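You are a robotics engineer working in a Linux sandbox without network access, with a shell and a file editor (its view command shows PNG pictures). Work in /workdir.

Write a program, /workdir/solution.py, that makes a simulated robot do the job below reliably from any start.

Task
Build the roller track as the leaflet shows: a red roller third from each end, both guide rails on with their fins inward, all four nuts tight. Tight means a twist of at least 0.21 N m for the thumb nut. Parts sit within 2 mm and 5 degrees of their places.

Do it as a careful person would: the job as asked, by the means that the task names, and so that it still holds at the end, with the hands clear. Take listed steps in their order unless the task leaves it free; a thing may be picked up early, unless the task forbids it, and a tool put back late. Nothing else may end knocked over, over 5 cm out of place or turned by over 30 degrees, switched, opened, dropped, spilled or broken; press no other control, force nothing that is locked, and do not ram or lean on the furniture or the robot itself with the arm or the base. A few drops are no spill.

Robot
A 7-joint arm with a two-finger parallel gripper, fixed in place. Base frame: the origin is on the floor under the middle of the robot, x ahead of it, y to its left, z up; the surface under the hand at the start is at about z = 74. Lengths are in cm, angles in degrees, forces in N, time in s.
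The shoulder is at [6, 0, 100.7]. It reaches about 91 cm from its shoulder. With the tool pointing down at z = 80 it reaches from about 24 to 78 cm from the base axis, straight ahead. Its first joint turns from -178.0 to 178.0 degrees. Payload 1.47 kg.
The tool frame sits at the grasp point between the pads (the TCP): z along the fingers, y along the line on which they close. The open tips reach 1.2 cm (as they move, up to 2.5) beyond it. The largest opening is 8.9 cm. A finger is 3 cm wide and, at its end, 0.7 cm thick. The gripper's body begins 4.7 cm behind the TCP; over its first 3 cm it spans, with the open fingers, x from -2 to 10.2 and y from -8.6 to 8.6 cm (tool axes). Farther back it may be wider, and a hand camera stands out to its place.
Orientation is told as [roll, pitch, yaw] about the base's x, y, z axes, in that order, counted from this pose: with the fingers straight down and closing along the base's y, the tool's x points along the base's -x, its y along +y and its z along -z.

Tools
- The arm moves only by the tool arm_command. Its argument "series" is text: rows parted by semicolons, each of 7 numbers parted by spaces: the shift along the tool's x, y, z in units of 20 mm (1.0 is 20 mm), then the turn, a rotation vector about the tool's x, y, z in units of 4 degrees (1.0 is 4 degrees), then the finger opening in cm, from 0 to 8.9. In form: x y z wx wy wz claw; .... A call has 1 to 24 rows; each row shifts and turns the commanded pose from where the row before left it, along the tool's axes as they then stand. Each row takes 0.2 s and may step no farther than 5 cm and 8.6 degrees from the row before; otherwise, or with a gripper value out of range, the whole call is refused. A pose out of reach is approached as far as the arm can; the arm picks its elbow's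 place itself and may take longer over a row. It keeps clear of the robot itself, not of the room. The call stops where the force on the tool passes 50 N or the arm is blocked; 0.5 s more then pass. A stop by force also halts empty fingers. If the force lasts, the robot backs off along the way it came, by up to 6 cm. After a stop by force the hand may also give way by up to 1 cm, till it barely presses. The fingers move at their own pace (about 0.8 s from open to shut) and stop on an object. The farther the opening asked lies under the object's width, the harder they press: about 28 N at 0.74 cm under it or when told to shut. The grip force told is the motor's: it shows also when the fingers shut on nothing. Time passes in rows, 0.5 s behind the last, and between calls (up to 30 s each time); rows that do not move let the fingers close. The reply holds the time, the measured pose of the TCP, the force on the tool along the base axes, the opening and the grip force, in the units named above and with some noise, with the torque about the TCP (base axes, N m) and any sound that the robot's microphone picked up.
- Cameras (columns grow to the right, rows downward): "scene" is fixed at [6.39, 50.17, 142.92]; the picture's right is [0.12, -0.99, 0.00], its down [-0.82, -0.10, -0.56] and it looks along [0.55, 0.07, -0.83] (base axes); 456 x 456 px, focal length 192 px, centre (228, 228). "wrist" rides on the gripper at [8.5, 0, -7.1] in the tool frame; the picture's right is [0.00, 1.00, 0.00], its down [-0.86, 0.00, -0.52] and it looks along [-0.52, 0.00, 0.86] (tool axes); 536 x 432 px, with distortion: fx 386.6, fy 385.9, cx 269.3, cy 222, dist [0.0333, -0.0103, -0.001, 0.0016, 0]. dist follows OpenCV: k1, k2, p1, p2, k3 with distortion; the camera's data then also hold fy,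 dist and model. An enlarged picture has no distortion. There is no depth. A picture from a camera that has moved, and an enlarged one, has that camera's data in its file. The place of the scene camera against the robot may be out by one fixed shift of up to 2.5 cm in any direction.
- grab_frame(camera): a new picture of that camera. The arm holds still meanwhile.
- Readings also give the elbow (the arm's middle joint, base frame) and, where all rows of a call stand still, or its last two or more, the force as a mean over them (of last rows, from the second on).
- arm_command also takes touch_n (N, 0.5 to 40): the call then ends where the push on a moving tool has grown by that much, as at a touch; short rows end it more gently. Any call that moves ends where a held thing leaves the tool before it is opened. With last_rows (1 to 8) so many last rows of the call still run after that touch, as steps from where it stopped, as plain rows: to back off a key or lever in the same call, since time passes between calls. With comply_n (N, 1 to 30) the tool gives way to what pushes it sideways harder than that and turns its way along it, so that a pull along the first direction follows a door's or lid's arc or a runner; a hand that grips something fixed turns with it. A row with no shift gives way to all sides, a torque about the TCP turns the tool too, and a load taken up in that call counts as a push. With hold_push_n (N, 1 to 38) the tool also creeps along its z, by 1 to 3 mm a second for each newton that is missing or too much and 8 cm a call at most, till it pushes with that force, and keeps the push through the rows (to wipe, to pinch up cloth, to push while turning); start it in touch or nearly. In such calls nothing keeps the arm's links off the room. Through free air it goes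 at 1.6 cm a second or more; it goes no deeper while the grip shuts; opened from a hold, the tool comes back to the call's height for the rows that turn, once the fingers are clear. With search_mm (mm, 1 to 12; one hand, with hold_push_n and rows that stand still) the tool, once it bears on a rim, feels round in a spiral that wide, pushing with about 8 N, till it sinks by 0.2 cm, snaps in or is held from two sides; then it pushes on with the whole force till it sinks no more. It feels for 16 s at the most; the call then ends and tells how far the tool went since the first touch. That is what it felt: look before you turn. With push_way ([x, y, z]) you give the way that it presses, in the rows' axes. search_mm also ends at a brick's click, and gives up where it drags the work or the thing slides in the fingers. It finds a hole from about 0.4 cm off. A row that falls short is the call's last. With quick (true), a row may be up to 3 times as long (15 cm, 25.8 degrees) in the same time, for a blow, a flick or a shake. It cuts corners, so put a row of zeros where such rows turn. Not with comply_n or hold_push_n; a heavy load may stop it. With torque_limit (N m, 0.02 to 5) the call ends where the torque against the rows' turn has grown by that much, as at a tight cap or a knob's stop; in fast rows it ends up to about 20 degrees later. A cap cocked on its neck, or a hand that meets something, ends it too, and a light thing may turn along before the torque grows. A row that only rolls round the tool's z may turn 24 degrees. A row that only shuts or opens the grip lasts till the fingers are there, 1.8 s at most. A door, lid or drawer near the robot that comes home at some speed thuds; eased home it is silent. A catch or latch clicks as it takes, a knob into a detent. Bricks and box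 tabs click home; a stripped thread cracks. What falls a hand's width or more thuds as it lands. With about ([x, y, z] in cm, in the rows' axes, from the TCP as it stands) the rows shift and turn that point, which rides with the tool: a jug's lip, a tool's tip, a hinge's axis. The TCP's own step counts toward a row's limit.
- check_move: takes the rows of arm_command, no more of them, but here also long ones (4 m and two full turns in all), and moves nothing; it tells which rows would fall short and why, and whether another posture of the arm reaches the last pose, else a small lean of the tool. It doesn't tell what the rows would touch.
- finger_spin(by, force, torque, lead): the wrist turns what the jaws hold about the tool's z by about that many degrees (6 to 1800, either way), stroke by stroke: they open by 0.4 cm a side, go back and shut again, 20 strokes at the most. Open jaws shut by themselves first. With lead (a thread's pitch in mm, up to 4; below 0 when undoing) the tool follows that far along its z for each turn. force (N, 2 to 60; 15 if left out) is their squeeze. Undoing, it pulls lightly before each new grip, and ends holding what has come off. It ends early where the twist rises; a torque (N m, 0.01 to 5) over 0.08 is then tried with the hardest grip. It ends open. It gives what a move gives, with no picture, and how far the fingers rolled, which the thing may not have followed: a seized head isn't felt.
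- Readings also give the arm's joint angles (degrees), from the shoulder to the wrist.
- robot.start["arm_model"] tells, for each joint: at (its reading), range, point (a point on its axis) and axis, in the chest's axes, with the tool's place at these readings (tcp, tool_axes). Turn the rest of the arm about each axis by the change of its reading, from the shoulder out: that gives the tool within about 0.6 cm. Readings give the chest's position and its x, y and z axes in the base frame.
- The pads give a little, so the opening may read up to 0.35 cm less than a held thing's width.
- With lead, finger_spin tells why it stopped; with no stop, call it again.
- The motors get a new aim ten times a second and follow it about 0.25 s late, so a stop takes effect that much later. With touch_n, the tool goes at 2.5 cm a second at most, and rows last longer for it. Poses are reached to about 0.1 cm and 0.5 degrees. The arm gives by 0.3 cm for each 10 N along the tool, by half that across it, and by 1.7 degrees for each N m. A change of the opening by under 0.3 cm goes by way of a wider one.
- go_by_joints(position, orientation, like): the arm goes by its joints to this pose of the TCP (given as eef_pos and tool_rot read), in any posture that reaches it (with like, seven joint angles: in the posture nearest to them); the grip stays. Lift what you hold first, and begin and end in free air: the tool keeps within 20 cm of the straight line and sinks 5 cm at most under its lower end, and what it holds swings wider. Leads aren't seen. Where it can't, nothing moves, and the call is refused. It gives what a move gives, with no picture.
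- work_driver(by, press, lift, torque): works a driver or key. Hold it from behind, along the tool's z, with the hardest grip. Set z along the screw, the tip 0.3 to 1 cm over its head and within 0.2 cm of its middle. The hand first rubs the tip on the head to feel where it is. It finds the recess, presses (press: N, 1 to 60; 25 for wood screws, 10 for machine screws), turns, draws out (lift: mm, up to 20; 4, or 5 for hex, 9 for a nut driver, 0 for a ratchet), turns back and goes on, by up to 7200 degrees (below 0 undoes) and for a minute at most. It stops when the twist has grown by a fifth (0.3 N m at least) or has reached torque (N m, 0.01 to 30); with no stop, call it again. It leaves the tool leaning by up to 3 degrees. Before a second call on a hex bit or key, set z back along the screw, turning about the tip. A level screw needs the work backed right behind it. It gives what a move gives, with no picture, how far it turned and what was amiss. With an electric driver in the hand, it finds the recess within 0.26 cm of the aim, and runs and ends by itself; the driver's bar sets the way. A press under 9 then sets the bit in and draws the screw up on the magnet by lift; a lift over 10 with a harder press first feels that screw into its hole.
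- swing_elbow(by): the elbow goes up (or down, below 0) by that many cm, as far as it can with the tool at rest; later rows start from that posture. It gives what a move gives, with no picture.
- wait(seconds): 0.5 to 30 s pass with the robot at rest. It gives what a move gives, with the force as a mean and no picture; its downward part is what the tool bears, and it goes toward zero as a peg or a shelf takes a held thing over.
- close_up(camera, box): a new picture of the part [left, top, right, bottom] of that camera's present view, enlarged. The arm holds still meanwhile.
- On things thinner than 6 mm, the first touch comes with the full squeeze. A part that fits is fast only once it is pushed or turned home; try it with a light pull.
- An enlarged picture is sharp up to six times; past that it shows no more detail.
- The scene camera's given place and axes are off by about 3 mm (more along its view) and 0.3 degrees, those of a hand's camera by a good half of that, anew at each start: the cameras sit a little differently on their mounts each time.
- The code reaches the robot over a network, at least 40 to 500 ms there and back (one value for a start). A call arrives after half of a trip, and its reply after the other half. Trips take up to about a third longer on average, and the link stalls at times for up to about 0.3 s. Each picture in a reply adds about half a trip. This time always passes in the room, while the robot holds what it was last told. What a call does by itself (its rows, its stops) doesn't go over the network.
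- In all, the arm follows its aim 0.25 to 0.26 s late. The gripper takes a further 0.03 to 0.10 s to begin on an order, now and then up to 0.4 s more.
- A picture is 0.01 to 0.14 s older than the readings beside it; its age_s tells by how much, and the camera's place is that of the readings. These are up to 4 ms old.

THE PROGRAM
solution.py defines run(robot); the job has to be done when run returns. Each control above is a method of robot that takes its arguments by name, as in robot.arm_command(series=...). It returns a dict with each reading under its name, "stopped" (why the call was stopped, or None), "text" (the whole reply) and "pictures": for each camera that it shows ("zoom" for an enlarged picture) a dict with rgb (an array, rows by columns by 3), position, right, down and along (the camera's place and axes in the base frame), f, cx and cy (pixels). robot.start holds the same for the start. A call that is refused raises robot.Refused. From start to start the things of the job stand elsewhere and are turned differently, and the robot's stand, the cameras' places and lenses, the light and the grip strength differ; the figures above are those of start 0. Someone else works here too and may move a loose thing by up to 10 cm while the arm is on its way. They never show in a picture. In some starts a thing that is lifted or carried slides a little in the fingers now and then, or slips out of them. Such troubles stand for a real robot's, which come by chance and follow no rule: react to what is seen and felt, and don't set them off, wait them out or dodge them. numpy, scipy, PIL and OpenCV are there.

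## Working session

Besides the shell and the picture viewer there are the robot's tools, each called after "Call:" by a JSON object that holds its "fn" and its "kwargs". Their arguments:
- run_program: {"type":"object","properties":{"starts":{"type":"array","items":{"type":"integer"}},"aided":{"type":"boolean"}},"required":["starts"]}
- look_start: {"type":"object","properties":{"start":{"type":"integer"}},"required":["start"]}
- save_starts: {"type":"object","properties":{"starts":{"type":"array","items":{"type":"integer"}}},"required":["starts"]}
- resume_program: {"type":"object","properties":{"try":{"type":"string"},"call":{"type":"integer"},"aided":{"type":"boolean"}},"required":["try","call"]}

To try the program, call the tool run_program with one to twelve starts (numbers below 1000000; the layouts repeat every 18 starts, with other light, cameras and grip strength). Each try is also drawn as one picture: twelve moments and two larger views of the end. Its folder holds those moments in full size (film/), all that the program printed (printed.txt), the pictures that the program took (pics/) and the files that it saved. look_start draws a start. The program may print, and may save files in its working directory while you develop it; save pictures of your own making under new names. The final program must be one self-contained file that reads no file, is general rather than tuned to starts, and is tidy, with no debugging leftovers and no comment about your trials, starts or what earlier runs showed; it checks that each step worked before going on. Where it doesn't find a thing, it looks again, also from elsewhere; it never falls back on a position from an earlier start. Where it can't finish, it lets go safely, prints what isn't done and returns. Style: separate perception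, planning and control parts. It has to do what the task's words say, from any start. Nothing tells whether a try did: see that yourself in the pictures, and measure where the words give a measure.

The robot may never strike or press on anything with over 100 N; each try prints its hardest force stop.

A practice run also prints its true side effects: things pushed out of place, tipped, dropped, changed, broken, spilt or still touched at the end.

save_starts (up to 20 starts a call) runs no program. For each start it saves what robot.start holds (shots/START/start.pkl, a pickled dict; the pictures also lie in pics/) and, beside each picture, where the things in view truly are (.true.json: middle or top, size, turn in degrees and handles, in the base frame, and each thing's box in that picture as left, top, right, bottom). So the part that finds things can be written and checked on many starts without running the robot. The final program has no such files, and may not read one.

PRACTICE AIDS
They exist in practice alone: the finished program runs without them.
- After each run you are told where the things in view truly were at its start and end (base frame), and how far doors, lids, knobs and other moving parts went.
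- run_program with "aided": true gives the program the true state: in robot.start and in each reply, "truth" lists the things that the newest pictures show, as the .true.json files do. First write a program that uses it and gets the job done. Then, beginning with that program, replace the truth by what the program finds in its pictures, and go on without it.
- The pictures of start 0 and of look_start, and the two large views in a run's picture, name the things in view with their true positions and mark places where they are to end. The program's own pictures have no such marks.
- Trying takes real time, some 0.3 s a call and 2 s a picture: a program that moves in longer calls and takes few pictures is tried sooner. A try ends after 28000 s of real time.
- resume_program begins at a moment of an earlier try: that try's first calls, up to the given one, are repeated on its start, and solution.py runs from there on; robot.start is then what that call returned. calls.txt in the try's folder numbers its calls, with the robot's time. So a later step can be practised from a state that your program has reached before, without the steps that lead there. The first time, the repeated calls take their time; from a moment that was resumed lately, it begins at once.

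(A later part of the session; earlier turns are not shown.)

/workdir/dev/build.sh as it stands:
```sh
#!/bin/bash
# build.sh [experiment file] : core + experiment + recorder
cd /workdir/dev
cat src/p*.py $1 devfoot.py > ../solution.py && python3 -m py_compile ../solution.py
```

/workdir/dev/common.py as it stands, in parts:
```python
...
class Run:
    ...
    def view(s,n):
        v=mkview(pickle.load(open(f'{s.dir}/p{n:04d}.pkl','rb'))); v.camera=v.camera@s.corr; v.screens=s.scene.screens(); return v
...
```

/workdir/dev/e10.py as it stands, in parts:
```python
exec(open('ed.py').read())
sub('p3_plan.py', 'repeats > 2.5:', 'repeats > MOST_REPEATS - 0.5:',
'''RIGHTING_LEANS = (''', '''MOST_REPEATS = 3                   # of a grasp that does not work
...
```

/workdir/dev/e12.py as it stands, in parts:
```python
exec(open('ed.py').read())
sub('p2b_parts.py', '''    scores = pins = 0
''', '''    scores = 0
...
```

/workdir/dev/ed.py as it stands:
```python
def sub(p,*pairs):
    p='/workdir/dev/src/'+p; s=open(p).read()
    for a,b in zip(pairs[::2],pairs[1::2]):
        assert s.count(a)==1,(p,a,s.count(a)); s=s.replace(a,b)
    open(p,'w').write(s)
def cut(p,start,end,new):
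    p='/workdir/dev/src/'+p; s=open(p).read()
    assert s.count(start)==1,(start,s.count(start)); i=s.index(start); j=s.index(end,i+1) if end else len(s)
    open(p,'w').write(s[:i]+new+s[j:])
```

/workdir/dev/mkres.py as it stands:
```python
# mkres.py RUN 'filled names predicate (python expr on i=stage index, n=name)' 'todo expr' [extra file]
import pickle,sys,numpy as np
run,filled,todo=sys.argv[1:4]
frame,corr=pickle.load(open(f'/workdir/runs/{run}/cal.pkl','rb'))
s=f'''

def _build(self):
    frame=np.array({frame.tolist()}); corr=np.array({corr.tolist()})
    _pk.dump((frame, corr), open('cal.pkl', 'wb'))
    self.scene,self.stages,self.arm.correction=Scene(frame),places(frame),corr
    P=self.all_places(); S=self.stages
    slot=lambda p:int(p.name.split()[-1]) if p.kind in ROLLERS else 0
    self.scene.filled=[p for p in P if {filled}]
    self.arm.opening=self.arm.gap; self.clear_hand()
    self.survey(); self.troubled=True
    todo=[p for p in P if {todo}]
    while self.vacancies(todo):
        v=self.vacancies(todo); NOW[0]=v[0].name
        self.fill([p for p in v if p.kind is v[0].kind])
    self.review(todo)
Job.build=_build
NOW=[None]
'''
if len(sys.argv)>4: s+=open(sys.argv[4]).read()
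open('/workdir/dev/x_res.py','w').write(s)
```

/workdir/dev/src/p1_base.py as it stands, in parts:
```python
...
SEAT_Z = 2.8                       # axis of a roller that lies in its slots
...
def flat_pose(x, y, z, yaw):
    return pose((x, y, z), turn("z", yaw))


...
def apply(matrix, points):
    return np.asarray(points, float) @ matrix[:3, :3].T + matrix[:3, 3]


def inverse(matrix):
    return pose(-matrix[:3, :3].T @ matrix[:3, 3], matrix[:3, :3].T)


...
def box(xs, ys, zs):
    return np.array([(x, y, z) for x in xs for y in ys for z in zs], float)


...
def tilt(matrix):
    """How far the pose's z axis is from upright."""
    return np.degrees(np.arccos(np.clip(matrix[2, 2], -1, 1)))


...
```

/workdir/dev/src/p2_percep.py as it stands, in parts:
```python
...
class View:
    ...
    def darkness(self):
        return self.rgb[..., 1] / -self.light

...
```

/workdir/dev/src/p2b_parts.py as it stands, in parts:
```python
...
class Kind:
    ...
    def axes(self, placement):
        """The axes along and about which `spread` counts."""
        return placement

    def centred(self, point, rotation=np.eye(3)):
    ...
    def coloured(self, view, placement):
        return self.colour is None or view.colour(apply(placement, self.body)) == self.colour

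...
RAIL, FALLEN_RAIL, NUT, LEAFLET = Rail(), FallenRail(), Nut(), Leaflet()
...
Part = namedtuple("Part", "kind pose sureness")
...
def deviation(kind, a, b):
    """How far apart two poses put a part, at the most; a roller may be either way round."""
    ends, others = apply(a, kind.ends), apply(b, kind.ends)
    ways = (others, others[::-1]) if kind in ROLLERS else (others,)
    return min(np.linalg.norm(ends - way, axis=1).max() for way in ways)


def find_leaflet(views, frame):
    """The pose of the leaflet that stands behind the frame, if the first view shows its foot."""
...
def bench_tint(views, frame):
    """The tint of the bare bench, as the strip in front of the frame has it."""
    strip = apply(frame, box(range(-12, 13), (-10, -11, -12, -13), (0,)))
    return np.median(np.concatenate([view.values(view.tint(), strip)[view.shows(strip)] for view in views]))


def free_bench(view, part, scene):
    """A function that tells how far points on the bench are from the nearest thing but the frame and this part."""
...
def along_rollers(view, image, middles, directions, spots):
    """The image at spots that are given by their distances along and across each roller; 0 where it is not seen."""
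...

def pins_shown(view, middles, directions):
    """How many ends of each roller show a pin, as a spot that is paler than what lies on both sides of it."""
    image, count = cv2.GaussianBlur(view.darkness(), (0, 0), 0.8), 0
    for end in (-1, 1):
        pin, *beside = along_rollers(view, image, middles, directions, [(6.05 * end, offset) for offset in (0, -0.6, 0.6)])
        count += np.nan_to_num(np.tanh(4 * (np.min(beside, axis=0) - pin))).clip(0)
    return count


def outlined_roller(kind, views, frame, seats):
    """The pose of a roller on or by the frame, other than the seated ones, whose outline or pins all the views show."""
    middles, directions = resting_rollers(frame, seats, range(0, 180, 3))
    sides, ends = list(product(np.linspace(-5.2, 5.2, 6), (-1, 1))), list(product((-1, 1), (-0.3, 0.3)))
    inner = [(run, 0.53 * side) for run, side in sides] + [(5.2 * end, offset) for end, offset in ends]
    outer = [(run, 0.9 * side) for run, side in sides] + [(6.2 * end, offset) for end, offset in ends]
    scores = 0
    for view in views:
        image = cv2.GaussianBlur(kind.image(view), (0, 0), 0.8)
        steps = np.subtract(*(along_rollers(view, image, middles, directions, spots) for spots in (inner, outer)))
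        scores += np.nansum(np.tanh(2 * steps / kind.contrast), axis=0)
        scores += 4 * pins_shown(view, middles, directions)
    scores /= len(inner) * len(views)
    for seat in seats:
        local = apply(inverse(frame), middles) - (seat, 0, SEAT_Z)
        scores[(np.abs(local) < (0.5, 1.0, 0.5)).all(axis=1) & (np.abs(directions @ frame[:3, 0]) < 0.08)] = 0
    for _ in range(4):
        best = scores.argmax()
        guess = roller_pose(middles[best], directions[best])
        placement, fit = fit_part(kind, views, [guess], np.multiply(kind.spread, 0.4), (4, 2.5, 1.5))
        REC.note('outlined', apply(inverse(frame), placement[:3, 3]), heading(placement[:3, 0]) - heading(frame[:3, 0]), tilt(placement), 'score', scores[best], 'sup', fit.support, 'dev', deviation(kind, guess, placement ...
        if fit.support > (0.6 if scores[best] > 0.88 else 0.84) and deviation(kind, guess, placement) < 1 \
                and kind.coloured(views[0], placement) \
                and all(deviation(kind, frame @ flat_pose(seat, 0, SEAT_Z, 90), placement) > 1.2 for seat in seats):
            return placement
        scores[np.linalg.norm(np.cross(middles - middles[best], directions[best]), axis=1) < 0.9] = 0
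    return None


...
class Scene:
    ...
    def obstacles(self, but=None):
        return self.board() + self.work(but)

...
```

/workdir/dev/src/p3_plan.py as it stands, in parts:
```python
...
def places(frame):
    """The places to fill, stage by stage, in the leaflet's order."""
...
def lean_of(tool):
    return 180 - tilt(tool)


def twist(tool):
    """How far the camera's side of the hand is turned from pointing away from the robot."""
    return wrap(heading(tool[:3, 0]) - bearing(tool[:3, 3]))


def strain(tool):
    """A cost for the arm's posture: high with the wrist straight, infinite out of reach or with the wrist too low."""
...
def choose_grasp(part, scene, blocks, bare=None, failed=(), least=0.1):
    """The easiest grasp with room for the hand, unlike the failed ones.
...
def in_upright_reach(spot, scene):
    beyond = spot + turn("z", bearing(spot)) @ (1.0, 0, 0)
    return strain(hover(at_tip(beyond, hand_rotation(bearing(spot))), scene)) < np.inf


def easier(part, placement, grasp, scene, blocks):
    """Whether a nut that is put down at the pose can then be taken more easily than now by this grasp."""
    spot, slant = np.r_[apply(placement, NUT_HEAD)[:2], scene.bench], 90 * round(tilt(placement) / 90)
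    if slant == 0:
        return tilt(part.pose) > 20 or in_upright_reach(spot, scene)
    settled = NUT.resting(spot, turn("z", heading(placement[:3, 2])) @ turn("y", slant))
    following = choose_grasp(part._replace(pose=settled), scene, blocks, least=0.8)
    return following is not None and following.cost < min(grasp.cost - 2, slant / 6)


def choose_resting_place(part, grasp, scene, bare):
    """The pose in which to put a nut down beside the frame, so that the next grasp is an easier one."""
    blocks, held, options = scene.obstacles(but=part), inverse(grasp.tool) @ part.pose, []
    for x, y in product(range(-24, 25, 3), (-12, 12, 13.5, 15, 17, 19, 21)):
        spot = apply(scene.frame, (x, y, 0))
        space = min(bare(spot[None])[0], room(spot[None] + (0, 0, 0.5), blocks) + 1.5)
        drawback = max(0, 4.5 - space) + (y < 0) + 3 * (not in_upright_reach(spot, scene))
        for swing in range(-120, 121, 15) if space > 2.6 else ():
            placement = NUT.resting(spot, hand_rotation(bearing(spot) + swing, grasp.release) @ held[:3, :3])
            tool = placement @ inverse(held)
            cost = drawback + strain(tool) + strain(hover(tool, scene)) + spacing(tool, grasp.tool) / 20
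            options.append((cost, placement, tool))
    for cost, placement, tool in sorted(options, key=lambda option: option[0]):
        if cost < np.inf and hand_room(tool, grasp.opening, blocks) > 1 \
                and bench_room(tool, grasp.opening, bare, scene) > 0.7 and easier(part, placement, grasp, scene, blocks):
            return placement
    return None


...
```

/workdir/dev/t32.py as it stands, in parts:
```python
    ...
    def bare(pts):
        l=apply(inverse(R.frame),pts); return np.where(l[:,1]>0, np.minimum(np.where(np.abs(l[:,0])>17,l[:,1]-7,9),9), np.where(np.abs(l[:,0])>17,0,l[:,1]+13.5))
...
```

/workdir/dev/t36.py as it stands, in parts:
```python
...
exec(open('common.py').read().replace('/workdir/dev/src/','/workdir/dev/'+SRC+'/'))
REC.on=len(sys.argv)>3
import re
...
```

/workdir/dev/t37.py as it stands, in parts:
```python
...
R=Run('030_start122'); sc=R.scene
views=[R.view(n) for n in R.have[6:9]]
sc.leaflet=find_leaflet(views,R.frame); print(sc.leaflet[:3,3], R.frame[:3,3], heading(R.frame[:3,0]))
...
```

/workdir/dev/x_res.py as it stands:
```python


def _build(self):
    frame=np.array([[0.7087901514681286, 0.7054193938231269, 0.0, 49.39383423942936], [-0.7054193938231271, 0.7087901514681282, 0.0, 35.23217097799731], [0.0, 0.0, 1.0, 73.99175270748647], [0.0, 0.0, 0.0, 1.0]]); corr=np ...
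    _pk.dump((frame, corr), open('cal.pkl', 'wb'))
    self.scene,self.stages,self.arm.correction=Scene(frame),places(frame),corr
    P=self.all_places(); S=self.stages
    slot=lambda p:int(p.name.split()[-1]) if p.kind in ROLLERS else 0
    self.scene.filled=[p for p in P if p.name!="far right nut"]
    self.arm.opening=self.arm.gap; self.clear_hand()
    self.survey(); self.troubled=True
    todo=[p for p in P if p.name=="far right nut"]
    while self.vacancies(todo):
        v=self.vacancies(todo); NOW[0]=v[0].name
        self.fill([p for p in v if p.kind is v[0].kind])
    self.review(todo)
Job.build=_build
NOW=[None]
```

```bash
cd /workdir/dev; sed -i 's/R.have\[6:9\]/(18,20,22)/' t37.py; python3 t37.py
```

```text
[53.33636613 70.16392413 74.00885209] [42.24729351 42.20624959 74.00885152] -44.959629094742084
[31.82997482 78.60068894 77.04814404] 39.99999999999997 20.119515480703114 9.308683633533231 40
331 None 0.06393837928771973
   -24 12 3.4 False [(-75, 3.0, 0.1), (-60, 3.0, 0.2), (-45, 3.0, 0.4), (-30, np.float64(2.3), 0.8), (-15, np.float64(1.2), 0.7), (0, np.float64(1.0), 0.9)]
   -24 13.5 3.0 False [(-60, 3.0, 0.8), (-45, 3.0, 0.1), (-30, np.float64(2.3), 0.0), (-15, np.float64(1.5), 0.0), (0, np.float64(0.6), 0.0), (15, np.float64(1.1), 0.0)]
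335 None 1.6451444625854492
   -21 12 4.3 False [(-75, np.float64(3.1), 1.7), (-60, np.float64(2.6), 1.2), (-45, np.float64(1.6), 0.9), (-30, np.float64(0.5), 0.9), (-15, np.float64(-0.4), 1.0), (0, np.float64(0.1), 1.2)]
   -21 13.5 4.3 False [(-60, np.float64(3.0), 1.2), (-45, np.float64(1.4), 1.0), (-30, np.float64(0.4), 0.9), (-15, np.float64(0.7), 1.0), (0, np.float64(0.2), 1.2), (15, np.float64(0.5), 1.1)]
   -21 15 4.3 False [(-60, 3.0, 1.3), (-45, np.float64(1.5), 1.0), (-30, np.float64(0.7), 0.9), (-15, np.float64(0.7), 1.0), (0, np.float64(0.6), 1.2), (15, np.float64(1.0), 1.1)]
   -21 17 4.3 False [(-60, 3.0, 1.2), (-45, np.float64(2.0), 1.0), (-30, np.float64(1.6), 0.9), (-15, np.float64(0.8), 1.0), (0, np.float64(1.6), 1.2), (15, np.float64(1.8), 1.1)]
   -21 19 4.2 False [(-45, 3.0, 0.9), (-30, np.float64(1.8), 0.8), (-15, np.float64(2.2), 0.9), (0, np.float64(2.8), 1.1), (15, np.float64(2.8), 1.0), (30, np.float64(2.2), 1.1)]
   -21 21 4.2 False [(-45, 3.0, 0.9), (-30, np.float64(2.9), 0.8), (-15, 3.0, 0.9), (0, 3.0, 1.1), (15, 3.0, 1.0), (30, 3.0, 1.1)]
   -18 12 4.2 False [(-75, np.float64(0.6), 0.9), (-60, np.float64(0.2), 0.9), (-45, np.float64(-0.1), 1.1), (-30, np.float64(0.2), 1.5), (-15, np.float64(-0.4), 2.1), (0, np.float64(-0.1), 2.7)]
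   -18 13.5 4.5 False [(-75, np.float64(1.7), 2.2), (-60, np.float64(0.9), 2.1), (-45, np.float64(0.2), 2.6), (-30, np.float64(-0.3), 2.9), (-15, np.float64(0.4), 3.6), (0, np.float64(-0.4), 4.1)]
   -18 15 4.5 False [(-60, np.float64(0.9), 3.5), (-45, np.float64(-0.2), 4.0), (-30, np.float64(0.6), 3.8), (-15, np.float64(-0.4), 3.9), (0, np.float64(0.2), 4.1), (15, np.float64(0.8), 4.1)]
   -18 17 4.5 False [(-60, np.float64(1.2), 4.2), (-45, np.float64(1.2), 3.9), (-30, np.float64(0.6), 3.8), (-15, np.float64(0.8), 3.9), (0, np.float64(0.9), 4.1), (15, np.float64(0.8), 4.1)]
   -18 19 4.5 False [(-45, np.float64(1.8), 3.9), (-30, np.float64(1.1), 3.7), (-15, np.float64(2.0), 3.8), (0, np.float64(2.2), 4.1), (15, np.float64(1.8), 4.0), (30, np.float64(1.1), 4.0)]
   -18 21 4.5 False [(-45, np.float64(2.4), 3.9), (-30, np.float64(2.6), 3.7), (-15, 3.0, 3.8), (0, 3.0, 4.0), (15, 3.0, 3.9), (30, np.float64(2.3), 3.9)]
   -15 12 3.2 False [(-75, np.float64(-0.4), 0.0), (-60, np.float64(-0.3), 0.4), (-45, np.float64(-0.1), 0.8), (-30, np.float64(-0.8), 1.2), (-15, np.float64(-0.3), 1.8), (0, np.float64(-0.3), 2.0)]
   -15 13.5 4.5 False [(-75, np.float64(0.4), 1.5), (-60, np.float64(0.1), 1.9), (-45, np.float64(-0.3), 2.3), (-30, np.float64(-0.3), 2.7), (-15, np.float64(0.3), 3.3), (0, np.float64(-0.4), 3.2)]
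   -15 15 4.5 False [(-75, np.float64(0.6), 3.0), (-60, np.float64(-0.4), 3.3), (-45, np.float64(0.4), 3.7), (-30, np.float64(0.4), 4.2), (-15, np.float64(-0.4), 4.8), (0, np.float64(-0.4), 4.6)]
   -15 17 4.5 False [(-60, np.float64(0.8), 5.3), (-45, np.float64(0.9), 5.7), (-30, np.float64(-0.4), 6.2), (-15, np.float64(0.6), 6.7), (0, np.float64(0.5), 6.6), (15, np.float64(0.6), 5.9)]
   -15 19 4.5 False [(-60, np.float64(1.9), 5.4), (-45, np.float64(0.7), 5.7), (-30, np.float64(1.3), 6.3), (-15, np.float64(2.0), 6.2), (0, np.float64(1.8), 5.6), (15, np.float64(1.1), 5.3)]
   -15 21 4.5 False [(-45, np.float64(2.1), 3.8), (-30, np.float64(2.5), 4.4), (-15, 3.0, 4.2), (0, 3.0, 3.7), (15, np.float64(2.1), 3.4), (30, np.float64(2.3), 3.4)]
   -12 12 3.1 False [(-75, np.float64(-0.4), 0.0), (-60, np.float64(-0.3), 0.3), (-45, np.float64(-0.4), 0.7), (-30, np.float64(-1.1), 1.1), (-15, np.float64(-0.6), 1.7), (0, np.float64(-0.4), 1.4)]
   -12 13.5 4.5 False [(-75, np.float64(-0.4), 1.3), (-60, np.float64(-0.5), 1.7), (-45, np.float64(-0.9), 2.1), (-30, np.float64(-0.5), 2.6), (-15, np.float64(0.2), 3.2), (0, np.float64(-0.4), 2.9)]
   -12 15 4.5 False [(-75, np.float64(0.0), 2.8), (-60, np.float64(-0.3), 3.2), (-45, np.float64(-0.1), 3.6), (-30, np.float64(0.0), 4.1), (-15, np.float64(-0.4), 4.7), (0, np.float64(-0.4), 4.4)]
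   -12 17 4.5 False [(-60, np.float64(0.7), 5.2), (-45, np.float64(-0.3), 5.6), (-30, np.float64(-0.4), 6.1), (-15, np.float64(0.4), 6.6), (0, np.float64(0.5), 6.4), (15, np.float64(-0.1), 5.8)]
   -12 19 4.5 False [(-60, np.float64(0.9), 4.8), (-45, np.float64(0.9), 5.2), (-30, np.float64(1.2), 5.7), (-15, np.float64(1.8), 5.8), (0, np.float64(1.5), 5.2), (15, np.float64(1.1), 4.9)]
   -12 21 4.5 False [(-45, np.float64(2.1), 3.2), (-30, np.float64(2.4), 3.8), (-15, 3.0, 3.8), (0, np.float64(2.7), 3.2), (15, np.float64(2.2), 3.2), (30, np.float64(2.2), 2.9)]
   -9 12 3.1 True [(-90, np.float64(-0.3), 0.0), (-75, np.float64(-0.6), 0.0), (-60, np.float64(-0.9), 0.2), (-45, np.float64(-1.1), 0.6), (-30, np.float64(-1.1), 1.0), (-15, np.float64(-0.8), 1.6)]
   -9 13.5 4.5 False [(-75, np.float64(-0.8), 1.3), (-60, np.float64(-0.9), 1.6), (-45, np.float64(-0.8), 2.0), (-30, np.float64(-0.6), 2.5), (-15, np.float64(0.0), 3.1), (0, np.float64(-0.4), 2.8)]
   -9 15 4.5 False [(-75, np.float64(-0.0), 2.8), (-60, np.float64(-0.3), 3.1), (-45, np.float64(-0.1), 3.5), (-30, np.float64(-0.4), 4.0), (-15, np.float64(-0.4), 4.6), (0, np.float64(-0.4), 4.3)]
   -9 17 4.5 False [(-60, np.float64(-0.1), 5.1), (-45, np.float64(-0.4), 5.5), (-30, np.float64(-0.4), 5.9), (-15, np.float64(0.2), 6.5), (0, np.float64(0.1), 6.3), (15, np.float64(-0.4), 5.8)]
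   -9 19 4.5 False [(-60, np.float64(1.3), 4.3), (-45, np.float64(0.8), 4.6), (-30, np.float64(1.1), 5.2), (-15, np.float64(1.7), 5.4), (0, np.float64(1.5), 4.8), (15, np.float64(0.9), 4.5)]
   -9 21 4.5 False [(-45, np.float64(2.1), 2.8), (-30, np.float64(2.3), 3.4), (-15, 3.0, 3.4), (0, np.float64(2.8), 2.9), (15, np.float64(2.2), 2.5), (30, np.float64(2.2), 2.2)]
   -6 12 3.1 True [(-90, np.float64(-1.0), 0.0), (-75, np.float64(-0.9), 0.0), (-60, np.float64(-0.8), 0.1), (-45, np.float64(-1.1), 0.5), (-30, np.float64(-1.1), 0.9), (-15, np.float64(-1.1), 1.5)]
   -6 13.5 4.5 False [(-75, np.float64(-0.8), 1.3), (-60, np.float64(-0.9), 1.6), (-45, np.float64(-0.9), 2.0), (-30, np.float64(-0.8), 2.4), (-15, np.float64(-0.1), 3.0), (0, np.float64(-0.2), 2.9)]
   -6 15 4.5 False [(-75, np.float64(-0.1), 2.8), (-60, np.float64(-0.4), 3.0), (-45, np.float64(-0.4), 3.5), (-30, np.float64(-0.4), 3.9), (-15, np.float64(-0.4), 4.5), (0, np.float64(-0.4), 4.4)]
   -6 17 4.5 False [(-60, np.float64(-0.4), 5.0), (-45, np.float64(-0.4), 5.4), (-30, np.float64(-0.4), 5.9), (-15, np.float64(-0.0), 6.5), (0, np.float64(-0.1), 6.3), (15, np.float64(-0.4), 5.8)]
   -6 19 4.5 False [(-60, np.float64(1.4), 3.8), (-45, np.float64(0.8), 4.1), (-30, np.float64(1.0), 4.6), (-15, np.float64(1.6), 4.9), (0, np.float64(1.5), 4.4), (15, np.float64(1.0), 4.0)]
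   -6 21 4.5 False [(-60, np.float64(2.5), 1.9), (-45, np.float64(2.1), 2.2), (-30, np.float64(2.3), 2.6), (-15, np.float64(2.9), 3.1), (0, np.float64(2.9), 2.4), (15, np.float64(2.3), 2.0)]
   -3 12 3.2 True [(-90, np.float64(-0.9), 0.0), (-75, np.float64(-1.1), 0.0), (-60, np.float64(-0.8), 0.1), (-45, np.float64(-1.1), 0.6), (-30, np.float64(-1.1), 1.0), (-15, np.float64(-1.1), 1.6)]
   -3 13.5 4.5 False [(-75, np.float64(-0.9), 1.4), (-60, np.float64(-0.9), 1.6), (-45, np.float64(-0.9), 2.0), (-30, np.float64(-1.0), 2.4), (-15, np.float64(-0.3), 3.1), (0, np.float64(-0.0), 3.0)]
   -3 15 4.5 False [(-75, np.float64(-0.4), 2.8), (-60, np.float64(-0.4), 3.1), (-45, np.float64(-0.4), 3.5), (-30, np.float64(-0.4), 3.9), (-15, np.float64(-0.4), 4.5), (0, np.float64(-0.4), 4.5)]
   -3 17 4.5 False [(-75, np.float64(0.9), 4.8), (-60, np.float64(-0.3), 5.1), (-45, np.float64(-0.4), 5.5), (-30, np.float64(-0.4), 5.9), (-15, np.float64(-0.2), 6.5), (0, np.float64(0.1), 6.1)]
   -3 19 4.5 False [(-60, np.float64(1.5), 3.3), (-45, np.float64(0.9), 3.5), (-30, np.float64(0.9), 4.0), (-15, np.float64(1.5), 4.6), (0, np.float64(1.7), 4.1), (15, np.float64(1.1), 3.5)]
   -3 21 4.4 False [(-60, np.float64(2.3), 1.4), (-45, np.float64(2.2), 1.5), (-30, np.float64(2.2), 2.0), (-15, np.float64(2.8), 2.6), (0, np.float64(2.9), 2.1), (15, np.float64(2.3), 1.5)]
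   0 12 3.2 True [(-90, np.float64(-0.7), 0.0), (-75, np.float64(-1.1), 0.0), (-60, np.float64(-0.6), 0.1), (-45, np.float64(-1.1), 0.5), (-30, np.float64(-1.1), 0.9), (-15, np.float64(-1.1), 1.4)]
   0 13.5 4.5 True [(-75, np.float64(-1.1), 1.3), (-60, np.float64(-0.8), 1.6), (-45, np.float64(-1.0), 2.0), (-30, np.float64(-1.1), 2.4), (-15, np.float64(-0.4), 2.9), (0, np.float64(0.1), 3.2)]
   0 15 4.5 False [(-75, np.float64(-0.4), 2.8), (-60, np.float64(-0.4), 3.0), (-45, np.float64(-0.3), 3.5), (-30, np.float64(-0.4), 3.8), (-15, np.float64(-0.4), 4.4), (0, np.float64(-0.4), 4.7)]
   0 17 4.5 False [(-75, np.float64(1.1), 4.7), (-60, np.float64(-0.2), 4.8), (-45, np.float64(-0.4), 5.0), (-30, np.float64(-0.4), 5.4), (-15, np.float64(-0.3), 5.9), (0, np.float64(0.3), 5.5)]
   0 19 4.5 False [(-60, np.float64(1.6), 3.0), (-45, np.float64(0.9), 3.0), (-30, np.float64(0.9), 3.4), (-15, np.float64(1.4), 4.0), (0, np.float64(1.8), 3.5), (15, np.float64(1.2), 3.0)]
   0 21 4.2 False [(-60, np.float64(1.9), 1.0), (-45, np.float64(2.0), 1.1), (-30, np.float64(2.2), 1.4), (-15, np.float64(2.7), 2.0), (0, np.float64(2.5), 1.6), (15, np.float64(2.1), 1.2)]
   3 12 3.2 True [(-90, np.float64(-0.8), 0.0), (-75, np.float64(-0.9), 0.0), (-60, np.float64(-0.6), 0.0), (-45, np.float64(-1.1), 0.4), (-30, np.float64(-1.1), 0.8), (-15, np.float64(-1.0), 1.2)]
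   3 13.5 4.5 True [(-75, np.float64(-1.1), 1.3), (-60, np.float64(-0.7), 1.5), (-45, np.float64(-1.0), 1.8), (-30, np.float64(-1.1), 2.3), (-15, np.float64(-0.4), 2.7), (0, np.float64(0.2), 3.3)]
   3 15 4.5 False [(-75, np.float64(-0.4), 2.8), (-60, np.float64(-0.3), 3.0), (-45, np.float64(-0.4), 3.3), (-30, np.float64(-0.4), 3.7), (-15, np.float64(-0.4), 4.2), (0, np.float64(-0.4), 4.8)]
   3 17 4.5 False [(-75, np.float64(1.2), 4.2), (-60, np.float64(-0.1), 4.2), (-45, np.float64(-0.4), 4.4), (-30, np.float64(-0.4), 4.8), (-15, np.float64(-0.4), 5.4), (0, np.float64(0.5), 5.1)]
   3 19 4.5 False [(-60, np.float64(1.6), 2.3), (-45, np.float64(1.0), 2.4), (-30, np.float64(0.8), 2.9), (-15, np.float64(1.3), 3.4), (0, np.float64(1.9), 3.2), (15, np.float64(1.3), 2.7)]
   3 21 3.5 False [(-60, np.float64(1.4), 0.4), (-45, np.float64(1.5), 0.5), (-30, np.float64(1.8), 0.9), (-15, np.float64(2.3), 1.5), (0, np.float64(2.1), 1.2), (15, np.float64(1.7), 0.8)]
   6 12 3.2 True [(-90, np.float64(-1.0), 0.0), (-75, np.float64(-0.9), 0.0), (-60, np.float64(-0.7), 0.0), (-45, np.float64(-1.0), 0.3), (-30, np.float64(-1.1), 0.7), (-15, np.float64(-1.1), 1.2)]
   6 13.5 4.5 True [(-75, np.float64(-1.0), 1.3), (-60, np.float64(-0.7), 1.5), (-45, np.float64(-1.0), 1.8), (-30, np.float64(-0.9), 2.2), (-15, np.float64(-0.4), 2.7), (0, np.float64(0.2), 3.3)]
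   6 15 4.5 False [(-75, np.float64(-0.2), 2.8), (-60, np.float64(-0.2), 2.9), (-45, np.float64(-0.4), 3.3), (-30, np.float64(-0.4), 3.7), (-15, np.float64(-0.4), 4.2), (0, np.float64(-0.4), 4.8)]
   6 17 4.5 False [(-75, np.float64(1.3), 3.8), (-60, np.float64(0.1), 3.7), (-45, np.float64(-0.4), 3.9), (-30, np.float64(-0.4), 4.2), (-15, np.float64(-0.4), 4.8), (0, np.float64(0.5), 5.0)]
   6 19 4.5 False [(-60, np.float64(1.7), 1.8), (-45, np.float64(1.1), 1.9), (-30, np.float64(0.8), 2.3), (-15, np.float64(1.3), 2.8), (0, np.float64(1.9), 3.1), (15, np.float64(1.3), 2.5)]
   6 21 3.0 False [(-60, np.float64(0.9), 0.1), (-45, np.float64(1.0), 0.1), (-30, np.float64(1.3), 0.5), (-15, np.float64(1.8), 0.9), (0, np.float64(1.7), 1.1), (15, np.float64(1.3), 0.6)]
   9 12 3.2 True [(-90, np.float64(-1.1), 0.0), (-75, np.float64(-1.1), 0.0), (-60, np.float64(-0.8), 0.0), (-45, np.float64(-0.9), 0.2), (-30, np.float64(-1.1), 0.6), (-15, np.float64(-1.1), 1.0)]
   9 13.5 4.5 True [(-75, np.float64(-0.8), 1.3), (-60, np.float64(-0.8), 1.3), (-45, np.float64(-0.9), 1.6), (-30, np.float64(-0.8), 2.1), (-15, np.float64(-0.4), 2.5), (0, np.float64(-0.1), 3.1)]
   9 15 4.5 False [(-75, np.float64(0.1), 2.8), (-60, np.float64(-0.4), 2.8), (-45, np.float64(-0.4), 3.1), (-30, np.float64(-0.4), 3.6), (-15, np.float64(-0.4), 4.0), (0, np.float64(-0.4), 4.6)]
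   9 17 4.5 False [(-75, np.float64(1.5), 3.6), (-60, np.float64(0.3), 3.8), (-45, np.float64(-0.4), 3.7), (-30, np.float64(-0.4), 3.8), (-15, np.float64(-0.3), 4.2), (0, np.float64(0.5), 4.8)]
   9 19 4.5 False [(-60, np.float64(1.8), 1.8), (-45, np.float64(1.2), 1.7), (-30, np.float64(0.8), 1.8), (-15, np.float64(1.2), 2.2), (0, np.float64(1.6), 2.8), (15, np.float64(1.4), 3.3)]
   9 21 2.9 False [(-60, np.float64(0.7), 0.0), (-45, np.float64(0.5), 0.0), (-30, np.float64(0.8), 0.0), (-15, np.float64(1.3), 0.3), (0, np.float64(1.8), 0.8), (15, np.float64(2.1), 1.5)]
   12 12 3.3 True [(-90, np.float64(-0.8), 0.0), (-75, np.float64(-1.0), 0.0), (-60, np.float64(-0.9), 0.0), (-45, np.float64(-0.8), 0.2), (-30, np.float64(-1.0), 0.6), (-15, np.float64(-0.4), 1.1)]
   12 13.5 4.5 False [(-75, np.float64(-0.6), 1.3), (-60, np.float64(-0.8), 1.4), (-45, np.float64(-0.9), 1.7), (-30, np.float64(-0.4), 2.1), (-15, np.float64(-0.4), 2.6), (0, np.float64(-0.0), 3.2)]
   12 15 4.5 False [(-75, np.float64(0.4), 2.8), (-60, np.float64(-0.4), 2.9), (-45, np.float64(-0.4), 3.2), (-30, np.float64(-0.4), 3.6), (-15, np.float64(-0.4), 4.0), (0, np.float64(-0.4), 4.7)]
   12 17 4.5 False [(-75, np.float64(1.6), 4.2), (-60, np.float64(0.5), 4.2), (-45, np.float64(-0.4), 4.4), (-30, np.float64(-0.4), 4.4), (-15, np.float64(0.4), 4.4), (0, np.float64(0.6), 4.8)]
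   12 19 4.5 False [(-60, np.float64(2.0), 2.4), (-45, np.float64(1.3), 2.5), (-30, np.float64(0.8), 2.8), (-15, np.float64(0.8), 2.7), (0, np.float64(1.7), 2.9), (15, np.float64(1.5), 3.5)]
   12 21 4.3 False [(-60, np.float64(1.4), 0.9), (-45, np.float64(1.5), 0.9), (-30, np.float64(1.7), 1.1), (-15, np.float64(1.7), 1.2), (0, np.float64(1.6), 1.1), (15, np.float64(2.1), 1.5)]
   15 12 3.4 True [(-90, np.float64(-0.6), 0.1), (-75, np.float64(-0.8), 0.0), (-60, np.float64(-0.4), 0.1), (-45, np.float64(-0.4), 0.5), (-30, np.float64(-0.4), 1.1), (-15, np.float64(-0.4), 1.6)]
   15 13.5 4.5 False [(-75, np.float64(-0.5), 1.5), (-60, np.float64(-0.4), 1.5), (-45, np.float64(-0.4), 1.9), (-30, np.float64(-0.4), 2.3), (-15, np.float64(-0.4), 3.0), (0, np.float64(-0.2), 3.5)]
   15 15 4.5 False [(-75, np.float64(0.5), 2.9), (-60, np.float64(-0.4), 3.0), (-45, np.float64(-0.4), 3.3), (-30, np.float64(-0.4), 3.2), (-15, np.float64(-0.4), 2.9), (0, np.float64(-0.4), 3.0)]
   15 17 4.5 False [(-60, np.float64(0.8), 3.5), (-45, np.float64(-0.4), 2.9), (-30, np.float64(0.6), 2.6), (-15, np.float64(0.6), 2.8), (0, np.float64(0.8), 2.6), (15, np.float64(0.0), 2.4)]
   15 19 4.5 False [(-60, np.float64(2.1), 3.2), (-45, np.float64(1.4), 2.9), (-30, np.float64(0.7), 2.9), (-15, np.float64(1.3), 2.9), (0, np.float64(1.9), 2.7), (15, np.float64(1.6), 2.7)]
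   15 21 4.5 False [(-45, np.float64(2.1), 3.4), (-30, np.float64(2.2), 3.3), (-15, np.float64(2.5), 3.4), (0, np.float64(3.4), 3.4), (15, np.float64(3.0), 3.5), (30, np.float64(2.3), 3.7)]
   18 12 4.2 True [(-75, np.float64(-0.3), 0.7), (-60, np.float64(-0.3), 1.0), (-45, np.float64(-0.2), 1.4), (-30, np.float64(-0.4), 2.0), (-15, np.float64(-0.4), 2.6), (0, np.float64(-0.4), 2.5)]
   18 13.5 4.1 False [(-75, np.float64(-0.3), 1.3), (-60, np.float64(-0.4), 1.9), (-45, np.float64(-0.3), 2.5), (-30, np.float64(-0.1), 2.3), (-15, np.float64(-0.1), 1.7), (0, np.float64(-0.4), 1.2)]
   18 15 3.3 False [(-75, np.float64(0.6), 1.2), (-60, np.float64(-0.4), 1.8), (-45, np.float64(0.5), 1.7), (-30, np.float64(0.8), 1.0), (-15, np.float64(0.6), 0.5), (0, np.float64(-0.0), 0.1)]
   18 17 2.8 False [(-60, np.float64(1.0), 0.9), (-45, np.float64(0.6), 0.3), (-30, np.float64(0.5), 0.0), (-15, np.float64(0.3), 0.0), (0, np.float64(0.3), 0.0), (15, np.float64(0.3), 0.0)]
   18 19 3.2 False [(-60, np.float64(0.9), 0.3), (-45, np.float64(0.8), 0.0), (-30, np.float64(0.8), 0.3), (-15, np.float64(0.6), 0.0), (0, np.float64(0.7), 0.0), (15, np.float64(1.0), 0.2)]
   18 21 4.3 False [(-45, np.float64(1.8), 1.3), (-30, np.float64(1.6), 0.9), (-15, np.float64(1.6), 0.8), (0, np.float64(1.8), 1.2), (15, np.float64(2.1), 1.6), (30, np.float64(2.3), 2.2)]
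   21 12 3.6 False [(-75, np.float64(-0.1), 0.7), (-60, np.float64(0.9), 0.5), (-45, np.float64(0.9), 0.7), (-30, np.float64(1.0), 1.2), (-15, np.float64(-0.2), 1.4), (0, np.float64(0.2), 1.5)]
337 None 0.03772330284118652
```

View /workdir/dev/v.png

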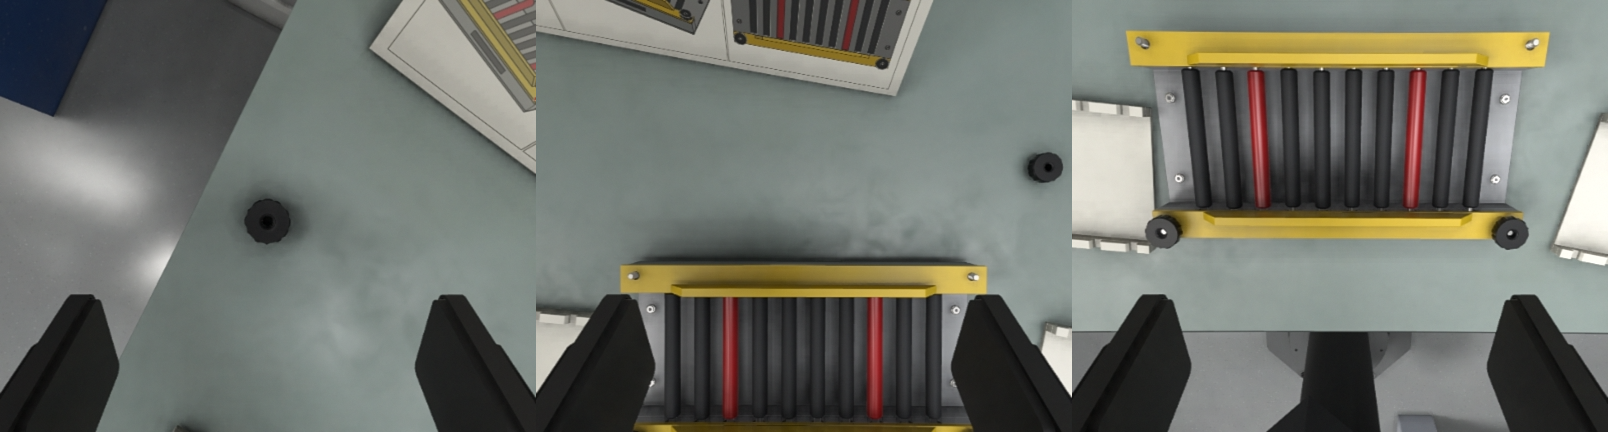

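```bash
cd /workdir/dev; cat > t38.py <<'E'
exec(open('common.py').read())
R=Run('030_start122'); sc=R.scene
views=[R.view(n) for n in (18,20,22)]
sc.leaflet=find_leaflet(views,R.frame); sc.tint=bench_tint(views,R.frame)
P=[p for s in places(R.frame) for p in s]; sc.filled=P[:14]
part=Part(NUT,flat_pose(31.813,79.105,sc.bench,0),1.0); other=Part(NUT,flat_pose(70.2,38.25,sc.bench,0),1.0)
sc.parts=[part,other]
v=R.view(337); bare=free_bench(v,part,sc)
for y in (-9,-10,-11,-12,-13,-14,-15): print(y,bare(apply(sc.frame,box(range(-24,25,3),(y,),(0,)))).round(1))
E
python3 t38.py
```

```text
-9 [0. 0. 0. 0. 0. 0. 0. 0. 0. 0. 0. 0. 0. 0. 0. 0. 0.]
-10 [0.  0.  0.  0.3 0.4 0.4 0.3 0.3 0.3 0.3 0.3 0.3 0.3 0.3 0.  0.1 0. ]
-11 [0.3 0.  0.  1.1 1.4 1.4 1.3 1.3 1.3 1.3 1.3 1.3 1.3 1.1 0.4 0.5 0. ]
-12 [1.3 0.9 1.  1.8 2.4 2.4 2.3 2.3 2.3 2.3 2.3 2.3 2.3 1.8 1.3 1.2 0.2]
-13 [2.1 1.9 0.7 0.9 3.3 3.4 3.3 3.3 3.3 3.3 3.3 3.3 3.3 1.5 0.7 1.4 1.1]
-14 [2.3 1.7 0.  0.3 3.2 4.4 4.2 4.2 4.2 4.2 4.3 4.2 4.1 1.2 0.  0.9 2. ]
-15 [2.4 1.1 0.  0.2 3.1 4.5 4.5 4.5 4.5 4.6 4.6 4.6 4.  1.  0.  0.3 2.7]
```

```bash
cd /workdir/dev; cp -r src src_bak8; cat > e13.py <<'E'
exec(open('ed.py').read())
sub('p3_plan.py','''    if slant == 0:
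        return tilt(part.pose) > 20 or in_upright_reach(spot, scene)
''','''    if slant == 0 and (tilt(part.pose) > 20 or in_upright_reach(spot, scene)):
        return True
''','''    return following is not None and following.cost < min(grasp.cost - 2, slant / 6)
''','''    return following is not None and following.cost < min(grasp.cost - 2, slant / 6 if slant else np.inf)
''','(-12, 12, 13.5, 15, 17, 19, 21)','(-13.5, -12, 12, 13.5, 15, 17, 19, 21)')
E
python3 e13.py; cat > t37.py <<'E'
exec(open('common.py').read())
R=Run('030_start122'); sc=R.scene
views=[R.view(n) for n in (18,20,22)]
sc.leaflet=find_leaflet(views,R.frame); sc.tint=bench_tint(views,R.frame)
P=[p for s in places(R.frame) for p in s]; sc.filled=P[:14]
part=Part(NUT,flat_pose(31.813,79.105,sc.bench,0),1.0); other=Part(NUT,flat_pose(70.2,38.25,sc.bench,0),1.0)
sc.parts=[part,other]
v=R.view(331)
g=choose_grasp(part,sc,sc.obstacles(but=part),free_bench(v,part,sc)); print(g.tool[:3,3],lean_of(g.tool),twist(g.tool),g.cost,g.release)
for n in (331,335,337):
    v=R.view(n); bare=free_bench(v,part,sc)
    t0=time.time(); p=choose_resting_place(part,g,sc,bare); print(n,None if p is None else apply(inverse(sc.frame),p[:3,3]),time.time()-t0)
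    if p is not None:
        tool=p@inverse(part.pose)@g.tool; print(twist(tool),strain(tool)); f=choose_grasp(part._replace(pose=flat_pose(*p[:3,3],0)),sc,sc.obstacles(but=part)); print(lean_of(f.tool),f.cost)
E
python3 t37.py
```

```text
[31.82997482 78.60068894 77.04814404] 39.99999999999997 20.119515480703114 9.308683633533231 40
331 [-24.  12.   0.] 0.07032632827758789
-30.19887490010342 0.028147285346669642
9.999999999999972 4.25
335 [-18.  19.   0.] 0.5189900398254395
-30.187074063321205 0.028125291373593823
20.00000000000003 5.5
337 [ -9.  -13.5   0. ] 0.06160855293273926
-2.842170943040401e-14 2.493190021439247e-32
0.0 4.986380042878494e-32
```

```bash
cd /workdir/dev; cat > e14.py <<'E'
exec(open('ed.py').read())
cut('p2b_parts.py','def pins_shown','def outlined_roller','''def pins_shown(view, middles, directions):
    """How many ends of each roller show a pin, as a spot that is paler than the body and than what lies beside it."""
    image, count = cv2.GaussianBlur(view.darkness(), (0, 0), 0.8), 0
    spots = np.array([(6.05, 0), (6.05, -0.6), (6.05, 0.6), (5.2, 0), (4.3, 0), (3.4, 0)])
    for end in (-1, 1):
        pin, *others = along_rollers(view, image, middles, directions, end * spots)
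        count += np.nan_to_num(np.tanh(4 * (np.min(others, axis=0) - pin))).clip(0)
    return count


''')
E
python3 e14.py; sed -i 's/^REC.on=len(sys.argv)>3/REC.on=True/' t36.py; (timeout 570 python3 t36.py src 0 > o0.txt 2>&1 &  timeout 570 python3 t36.py src 1 > o1.txt 2>&1; wait); cat o0.txt o1.txt | sed 's/np.float64//g' | awk '/^# outlined/{c++; if(c<=2) print; next} /^# covering/{next} {c=0; print}' | cut -c1-150
```

```text
# outlined [-3.64, 5.958, 4.629] 0.011 0.284 score 0.85262483 sup 0.612 dev 0.359 [False, False, False, False]
# outlined [-10.643, -5.958, 0.43] -2.968 4.148 score 0.7661915 sup 0.582 dev 1.286 [False, False, False, False]
020_start21 62 r 0 None
# outlined [-3.27, 5.926, 4.598] -0.374 0.589 score 0.82304776 sup 0.536 dev 0.374 [False, False, False, False]
# outlined [-10.498, -5.783, 0.622] -3.106 3.489 score 0.74433243 sup 0.573 dev 0.963 [False, False, False, False]
020_start21 160 r 0 None
# outlined [-19.826, -8.822, 0.795] 79.32 0.754 score 0.7730731 sup 0.587 dev 0.194 [True, True, True, False]
# outlined [-7.067, -5.417, 2.231] 2.116 17.803 score 0.7343985 sup 0.44 dev 0.867 [False, False, False, False]
020_start25 40 r 0 None
# outlined [-6.61, -5.11, 4.231] 6.938 6.893 score 0.7091604 sup 0.462 dev 0.987 [True, True, False, True]
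# outlined [10.098, -5.191, 2.988] 175.176 18.58 score 0.702716 sup 0.427 dev 0.397 [False, False, True, True]
020_start25 107 b 2 None
# outlined [-11.42, -0.188, 2.097] 112.133 10.126 score 1.0375328 sup 0.922 dev 0.461 [True, True, True, True]
020_start31 144 b 6 ([-11.4, -0.2, 2.1], -68, 10)
# outlined [-18.628, -0.51, 0.629] 84.331 0.158 score 0.9215763 sup 0.935 dev 0.317 [True, True, True, True]
020_start31 217 b 8 ([-18.6, -0.5, 0.6], 84, 0)
# outlined [-17.625, -6.62, 0.748] 98.325 0.307 score 1.096876 sup 0.86 dev 0.226 [True, True, True, True]
020_start33 46 r 0 ([-17.6, -6.6, 0.7], -82, 0)
# outlined [-17.606, -6.609, 0.747] 98.323 0.406 score 1.0423461 sup 0.848 dev 0.245 [True, True, True, True]
020_start33 97 r 0 ([-17.6, -6.6, 0.7], -82, 0)
# outlined [-13.285, -0.632, 2.734] 79.157 16.82 score 1.1270298 sup 0.99 dev 0.223 [True, True, True, True]
021_start20 36 r 0 ([-13.3, -0.6, 2.7], 79, 17)
# outlined [-12.345, -1.389, 2.701] 98.978 16.426 score 1.0741215 sup 0.957 dev 0.264 [True, True, True, True]
021_start20 103 b 2 ([-12.3, -1.4, 2.7], -81, 16)
# outlined [18.663, -5.571, 0.712] 75.959 0.109 score 0.87311697 sup 0.907 dev 0.159 [True, True, True, True]
021_start39 95 b 3 ([18.7, -5.6, 0.7], 76, 0)
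# outlined [13.357, -0.569, 2.723] 90.582 16.906 score 1.0780025 sup 0.982 dev 0.306 [True, True, True, True]
021_start39 269 b 9 ([13.4, -0.6, 2.7], -89, 17)
# outlined [5.461, 0.1, 4.074] 90.401 0.797 score 0.788066 sup 0.771 dev 0.335 [True, False, False, True]
# outlined [13.293, -4.919, 2.581] 179.547 18.024 score 0.72801584 sup 0.472 dev 0.569 [False, False, True, True]
021_start51 209 b 9 None
# outlined [5.463, 0.103, 4.007] 89.486 1.077 score 0.72568935 sup 0.707 dev 0.242 [True, False, False, True]
# outlined [11.128, -4.904, 3.175] 8.356 23.97 score 0.70861477 sup 0.303 dev 0.365 [False, False, False, False]
027_start119 184 b 8 None
# outlined [-17.154, -2.381, 0.645] 89.646 0.173 score 1.0178623 sup 0.704 dev 0.08 [True, True, True, True]
030_start120 248 b 9 ([-17.2, -2.4, 0.6], 90, 0)
# outlined [-17.176, -2.371, 0.628] 89.7 0.196 score 1.0083715 sup 0.7 dev 0.106 [True, True, True, True]
030_start120 313 b 9 ([-17.2, -2.4, 0.6], 90, 0)
# outlined [-7.587, -0.038, 3.533] 88.969 0.902 score 0.74755853 sup 0.646 dev 0.481 [True, False, True, True]
# outlined [5.507, 0.111, 4.043] 90.174 0.276 score 0.71351445 sup 0.701 dev 0.369 [True, False, False, True]
030_start121 213 b 9 None
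# outlined [-17.22, -4.151, 0.663] 90.76 0.247 score 0.92641014 sup 0.846 dev 0.29 [True, True, True, True]
030_start123 183 b 6 ([-17.2, -4.2, 0.7], -89, 0)
# outlined [-17.222, -4.15, 0.683] 90.735 0.177 score 0.9140197 sup 0.88 dev 0.286 [True, True, True, True]
030_start123 267 b 8 ([-17.2, -4.1, 0.7], -89, 0)
# outlined [-0.762, 5.986, 4.711] 0.251 0.739 score 0.81156355 sup 0.575 dev 0.484 [False, False, False, False]
# outlined [-10.54, -5.946, 0.452] -0.916 0.702 score 0.7696147 sup 0.55 dev 0.851 [False, False, False, False]
020_start21 111 r 0 None
# outlined [-3.607, 5.962, 4.66] -0.09 0.246 score 0.8636071 sup 0.547 dev 0.389 [False, False, False, False]
# outlined [-10.334, -5.914, 0.641] 0.203 2.751 score 0.75422084 sup 0.568 dev 0.824 [False, False, False, False]
020_start21 213 r 0 None
# outlined [13.556, -1.852, 2.963] 89.475 19.2 score 1.0084051 sup 0.992 dev 0.385 [True, True, True, True]
020_start25 83 r 1 ([13.6, -1.9, 3.0], 89, 19)
# outlined [5.493, 0.562, 4.073] 89.537 0.013 score 0.769173 sup 0.69 dev 0.292 [True, False, True, True]
# outlined [10.586, -5.324, 2.878] 172.876 20.842 score 0.7184252 sup 0.421 dev 0.264 [False, True, True, True]
020_start25 226 b 7 None
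# outlined [5.535, 0.478, 4.052] 89.93 0.126 score 0.75552344 sup 0.639 dev 0.264 [True, False, False, True]
# outlined [-8.303, 0.376, 4.0] 94.049 1.348 score 0.7139786 sup 0.308 dev 0.13 [True, True, True, True]
020_start31 165 b 7 None
# outlined [-18.184, -0.535, 0.964] 90.6 5.168 score 0.8750298 sup 0.585 dev 0.829 [True, True, True, True]
# outlined [5.5, 0.085, 4.045] 90.056 0.042 score 0.7544156 sup 0.667 dev 0.408 [True, False, False, True]
020_start31 241 b 8 None
# outlined [-17.597, -6.605, 0.76] 98.375 0.395 score 0.99906194 sup 0.855 dev 0.25 [True, True, True, True]
020_start33 72 r 0 ([-17.6, -6.6, 0.8], -82, 0)
# outlined [-17.628, -6.63, 0.7] 98.331 0.264 score 1.1098394 sup 0.854 dev 0.216 [True, True, True, True]
020_start33 139 r 1 ([-17.6, -6.6, 0.7], -82, 0)
# outlined [9.349, -5.361, 1.599] 2.56 3.624 score 0.73461044 sup 0.468 dev 1.028 [False, False, False, False]
# outlined [10.804, -5.381, 2.127] 5.372 14.751 score 0.7307968 sup 0.356 dev 0.358 [False, False, False, False]
021_start20 60 r 1 None
# outlined [-12.621, -5.716, 1.896] 5.394 14.162 score 0.6927035 sup 0.384 dev 0.981 [True, True, True, True]
# outlined [10.631, -5.289, 2.871] 174.267 19.568 score 0.6916696 sup 0.43 dev 0.16 [False, False, True, True]
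021_start20 124 b 3 None
# outlined [5.481, 0.056, 4.082] 90.054 0.236 score 0.8619564 sup 0.728 dev 0.214 [True, False, False, True]
# outlined [0.516, 0.318, 4.069] 90.135 0.043 score 0.7116625 sup 0.507 dev 0.242 [True, True, True, True]
021_start39 204 b 7 None
# outlined [16.52, -1.767, 0.68] 90.312 0.064 score 0.95314467 sup 0.998 dev 0.225 [True, True, True, True]
021_start49 194 b 9 ([16.5, -1.8, 0.7], -90, 0)
# outlined [10.356, -5.415, 2.752] 171.443 22.213 score 0.69179356 sup 0.511 dev 0.554 [True, True, True, True]
# outlined [-10.445, -5.426, 2.766] 8.312 21.932 score 0.6872857 sup 0.621 dev 0.598 [True, True, True, True]
027_start116 144 b 6 None
# outlined [-17.168, -2.365, 0.664] 89.673 0.186 score 1.0019178 sup 0.706 dev 0.076 [True, True, True, True]
030_start120 192 b 8 ([-17.2, -2.4, 0.7], 90, 0)
# outlined [-17.174, -2.378, 0.643] 89.659 0.174 score 0.99621946 sup 0.716 dev 0.091 [True, True, True, True]
030_start120 282 b 9 ([-17.2, -2.4, 0.6], 90, 0)
# outlined [10.656, -5.461, 2.685] 171.657 21.916 score 0.7308634 sup 0.518 dev 0.585 [False, True, True, True]
# outlined [-1.246, 0.543, 4.634] 89.882 0.394 score 0.66464114 sup 0.557 dev 0.496 [True, False, True, False]
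030_start121 86 b 3 None
# outlined [13.939, -5.157, 2.347] 5.843 15.739 score 0.8096129 sup 0.44 dev 0.22 [False, True, True, True]
# outlined [8.783, -5.004, 3.17] 176.079 22.169 score 0.7101854 sup 0.392 dev 0.409 [False, True, True, True]
030_start123 122 b 4 None
# outlined [-17.187, -4.139, 0.715] 90.731 0.139 score 0.9088821 sup 0.863 dev 0.172 [True, True, True, True]
030_start123 225 b 7 ([-17.2, -4.1, 0.7], -89, 0)
```

```bash
cd /workdir/dev; cat > e15.py <<'E'
exec(open('ed.py').read())
cut('p2b_parts.py','        if fit.support > (0.6 if scores[best] > 0.88','            return placement\n        scores[','''        clear = fit.support > (0.6 if scores[best] > 0.9 else 0.84) and deviation(kind, guess, placement) < 1
        if clear and sum(not kind.coloured(view, placement) for view in views) < 2 \\
                and all(deviation(kind, frame @ flat_pose(seat, 0, SEAT_Z, 90), placement) > 1.2 for seat in seats):
''')
E
python3 e15.py; grep -n "=====" ../runs/030_start120/log.txt | head -14; sed -n '/^186 /,/^192 /p' ../runs/030_start120/log.txt | cut -c1-150; python3 mkres.py 030_start120 '2<=slot(p)<=9' 'p.kind in ROLLERS'; ./build.sh x_res.py
```

```text
28:# ===== red roller in slot 3 0
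58:# ===== red roller in slot 8 0
89:# ===== black roller in slot 5 0
118:# ===== black roller in slot 6 0
148:# ===== black roller in slot 4 0
175:# ===== black roller in slot 7 0
201:# ===== black roller in slot 2 0
228:# ===== black roller in slot 9 0
255:# ===== black roller in slot 1 0
271:# ===== black roller in slot 1 1
315:# ===== black roller in slot 10 0
345:# ===== black roller in slot 10 1
387:# ===== black roller in slot 10 2
425:# ===== black roller in slot 10 3
186 arm_co 18  t 381.6 [36.81, 40.15, 82.72] [0.1, 0.6, -134.8] F [0.6, -0.6, -0.3] T [0.03, 0.03, 0.01] g 0.02 22.1 J [20, 21, 34, 119, -17, 44, 19] 
# SETBACK the part slipped out of the fingers
187 arm_co 1  t 382.7 [36.67, 40.27, 82.75] [0.1, 0.6, -134.6] F [-0.3, 1.0, -0.5] T [-0.03, 0.0, 0.0] g 0.61 0.1 J [21, 21, 34, 119, -17, 44, 19]  {'
188 arm_co 4  t 384.3 [36.69, 40.52, 88.71] [0.1, 0.7, -134.6] F [0.9, 0.3, -0.3] T [-0.01, -0.02, -0.02] g 0.61 0.1 J [19, 15, 36, 116, -11, 52, 15] 
# ===== black roller in slot 1 1
189 arm_co 7  t 387.2 [36.7, 39.47, 92.75] [-0.1, 22.1, -128.3] F [-0.9, -1.1, 0.0] T [0.01, 0.03, -0.01] g 8.88 0.1 J [15, -5, 38, 136, 6, 25, -4]  {
190 grab_frame {'camera': 'wrist'} 
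191 arm_co 8  t 394.4 [43.79, 30.41, 103.66] [0.1, 25.0, -134.8] F [0.4, 0.1, 0.5] T [-0.02, -0.01, 0.0] g 8.88 0.1 J [12, -18, 24, 131, 16, 42, -19] 
192 grab_frame {'camera': 'wrist'} 
```

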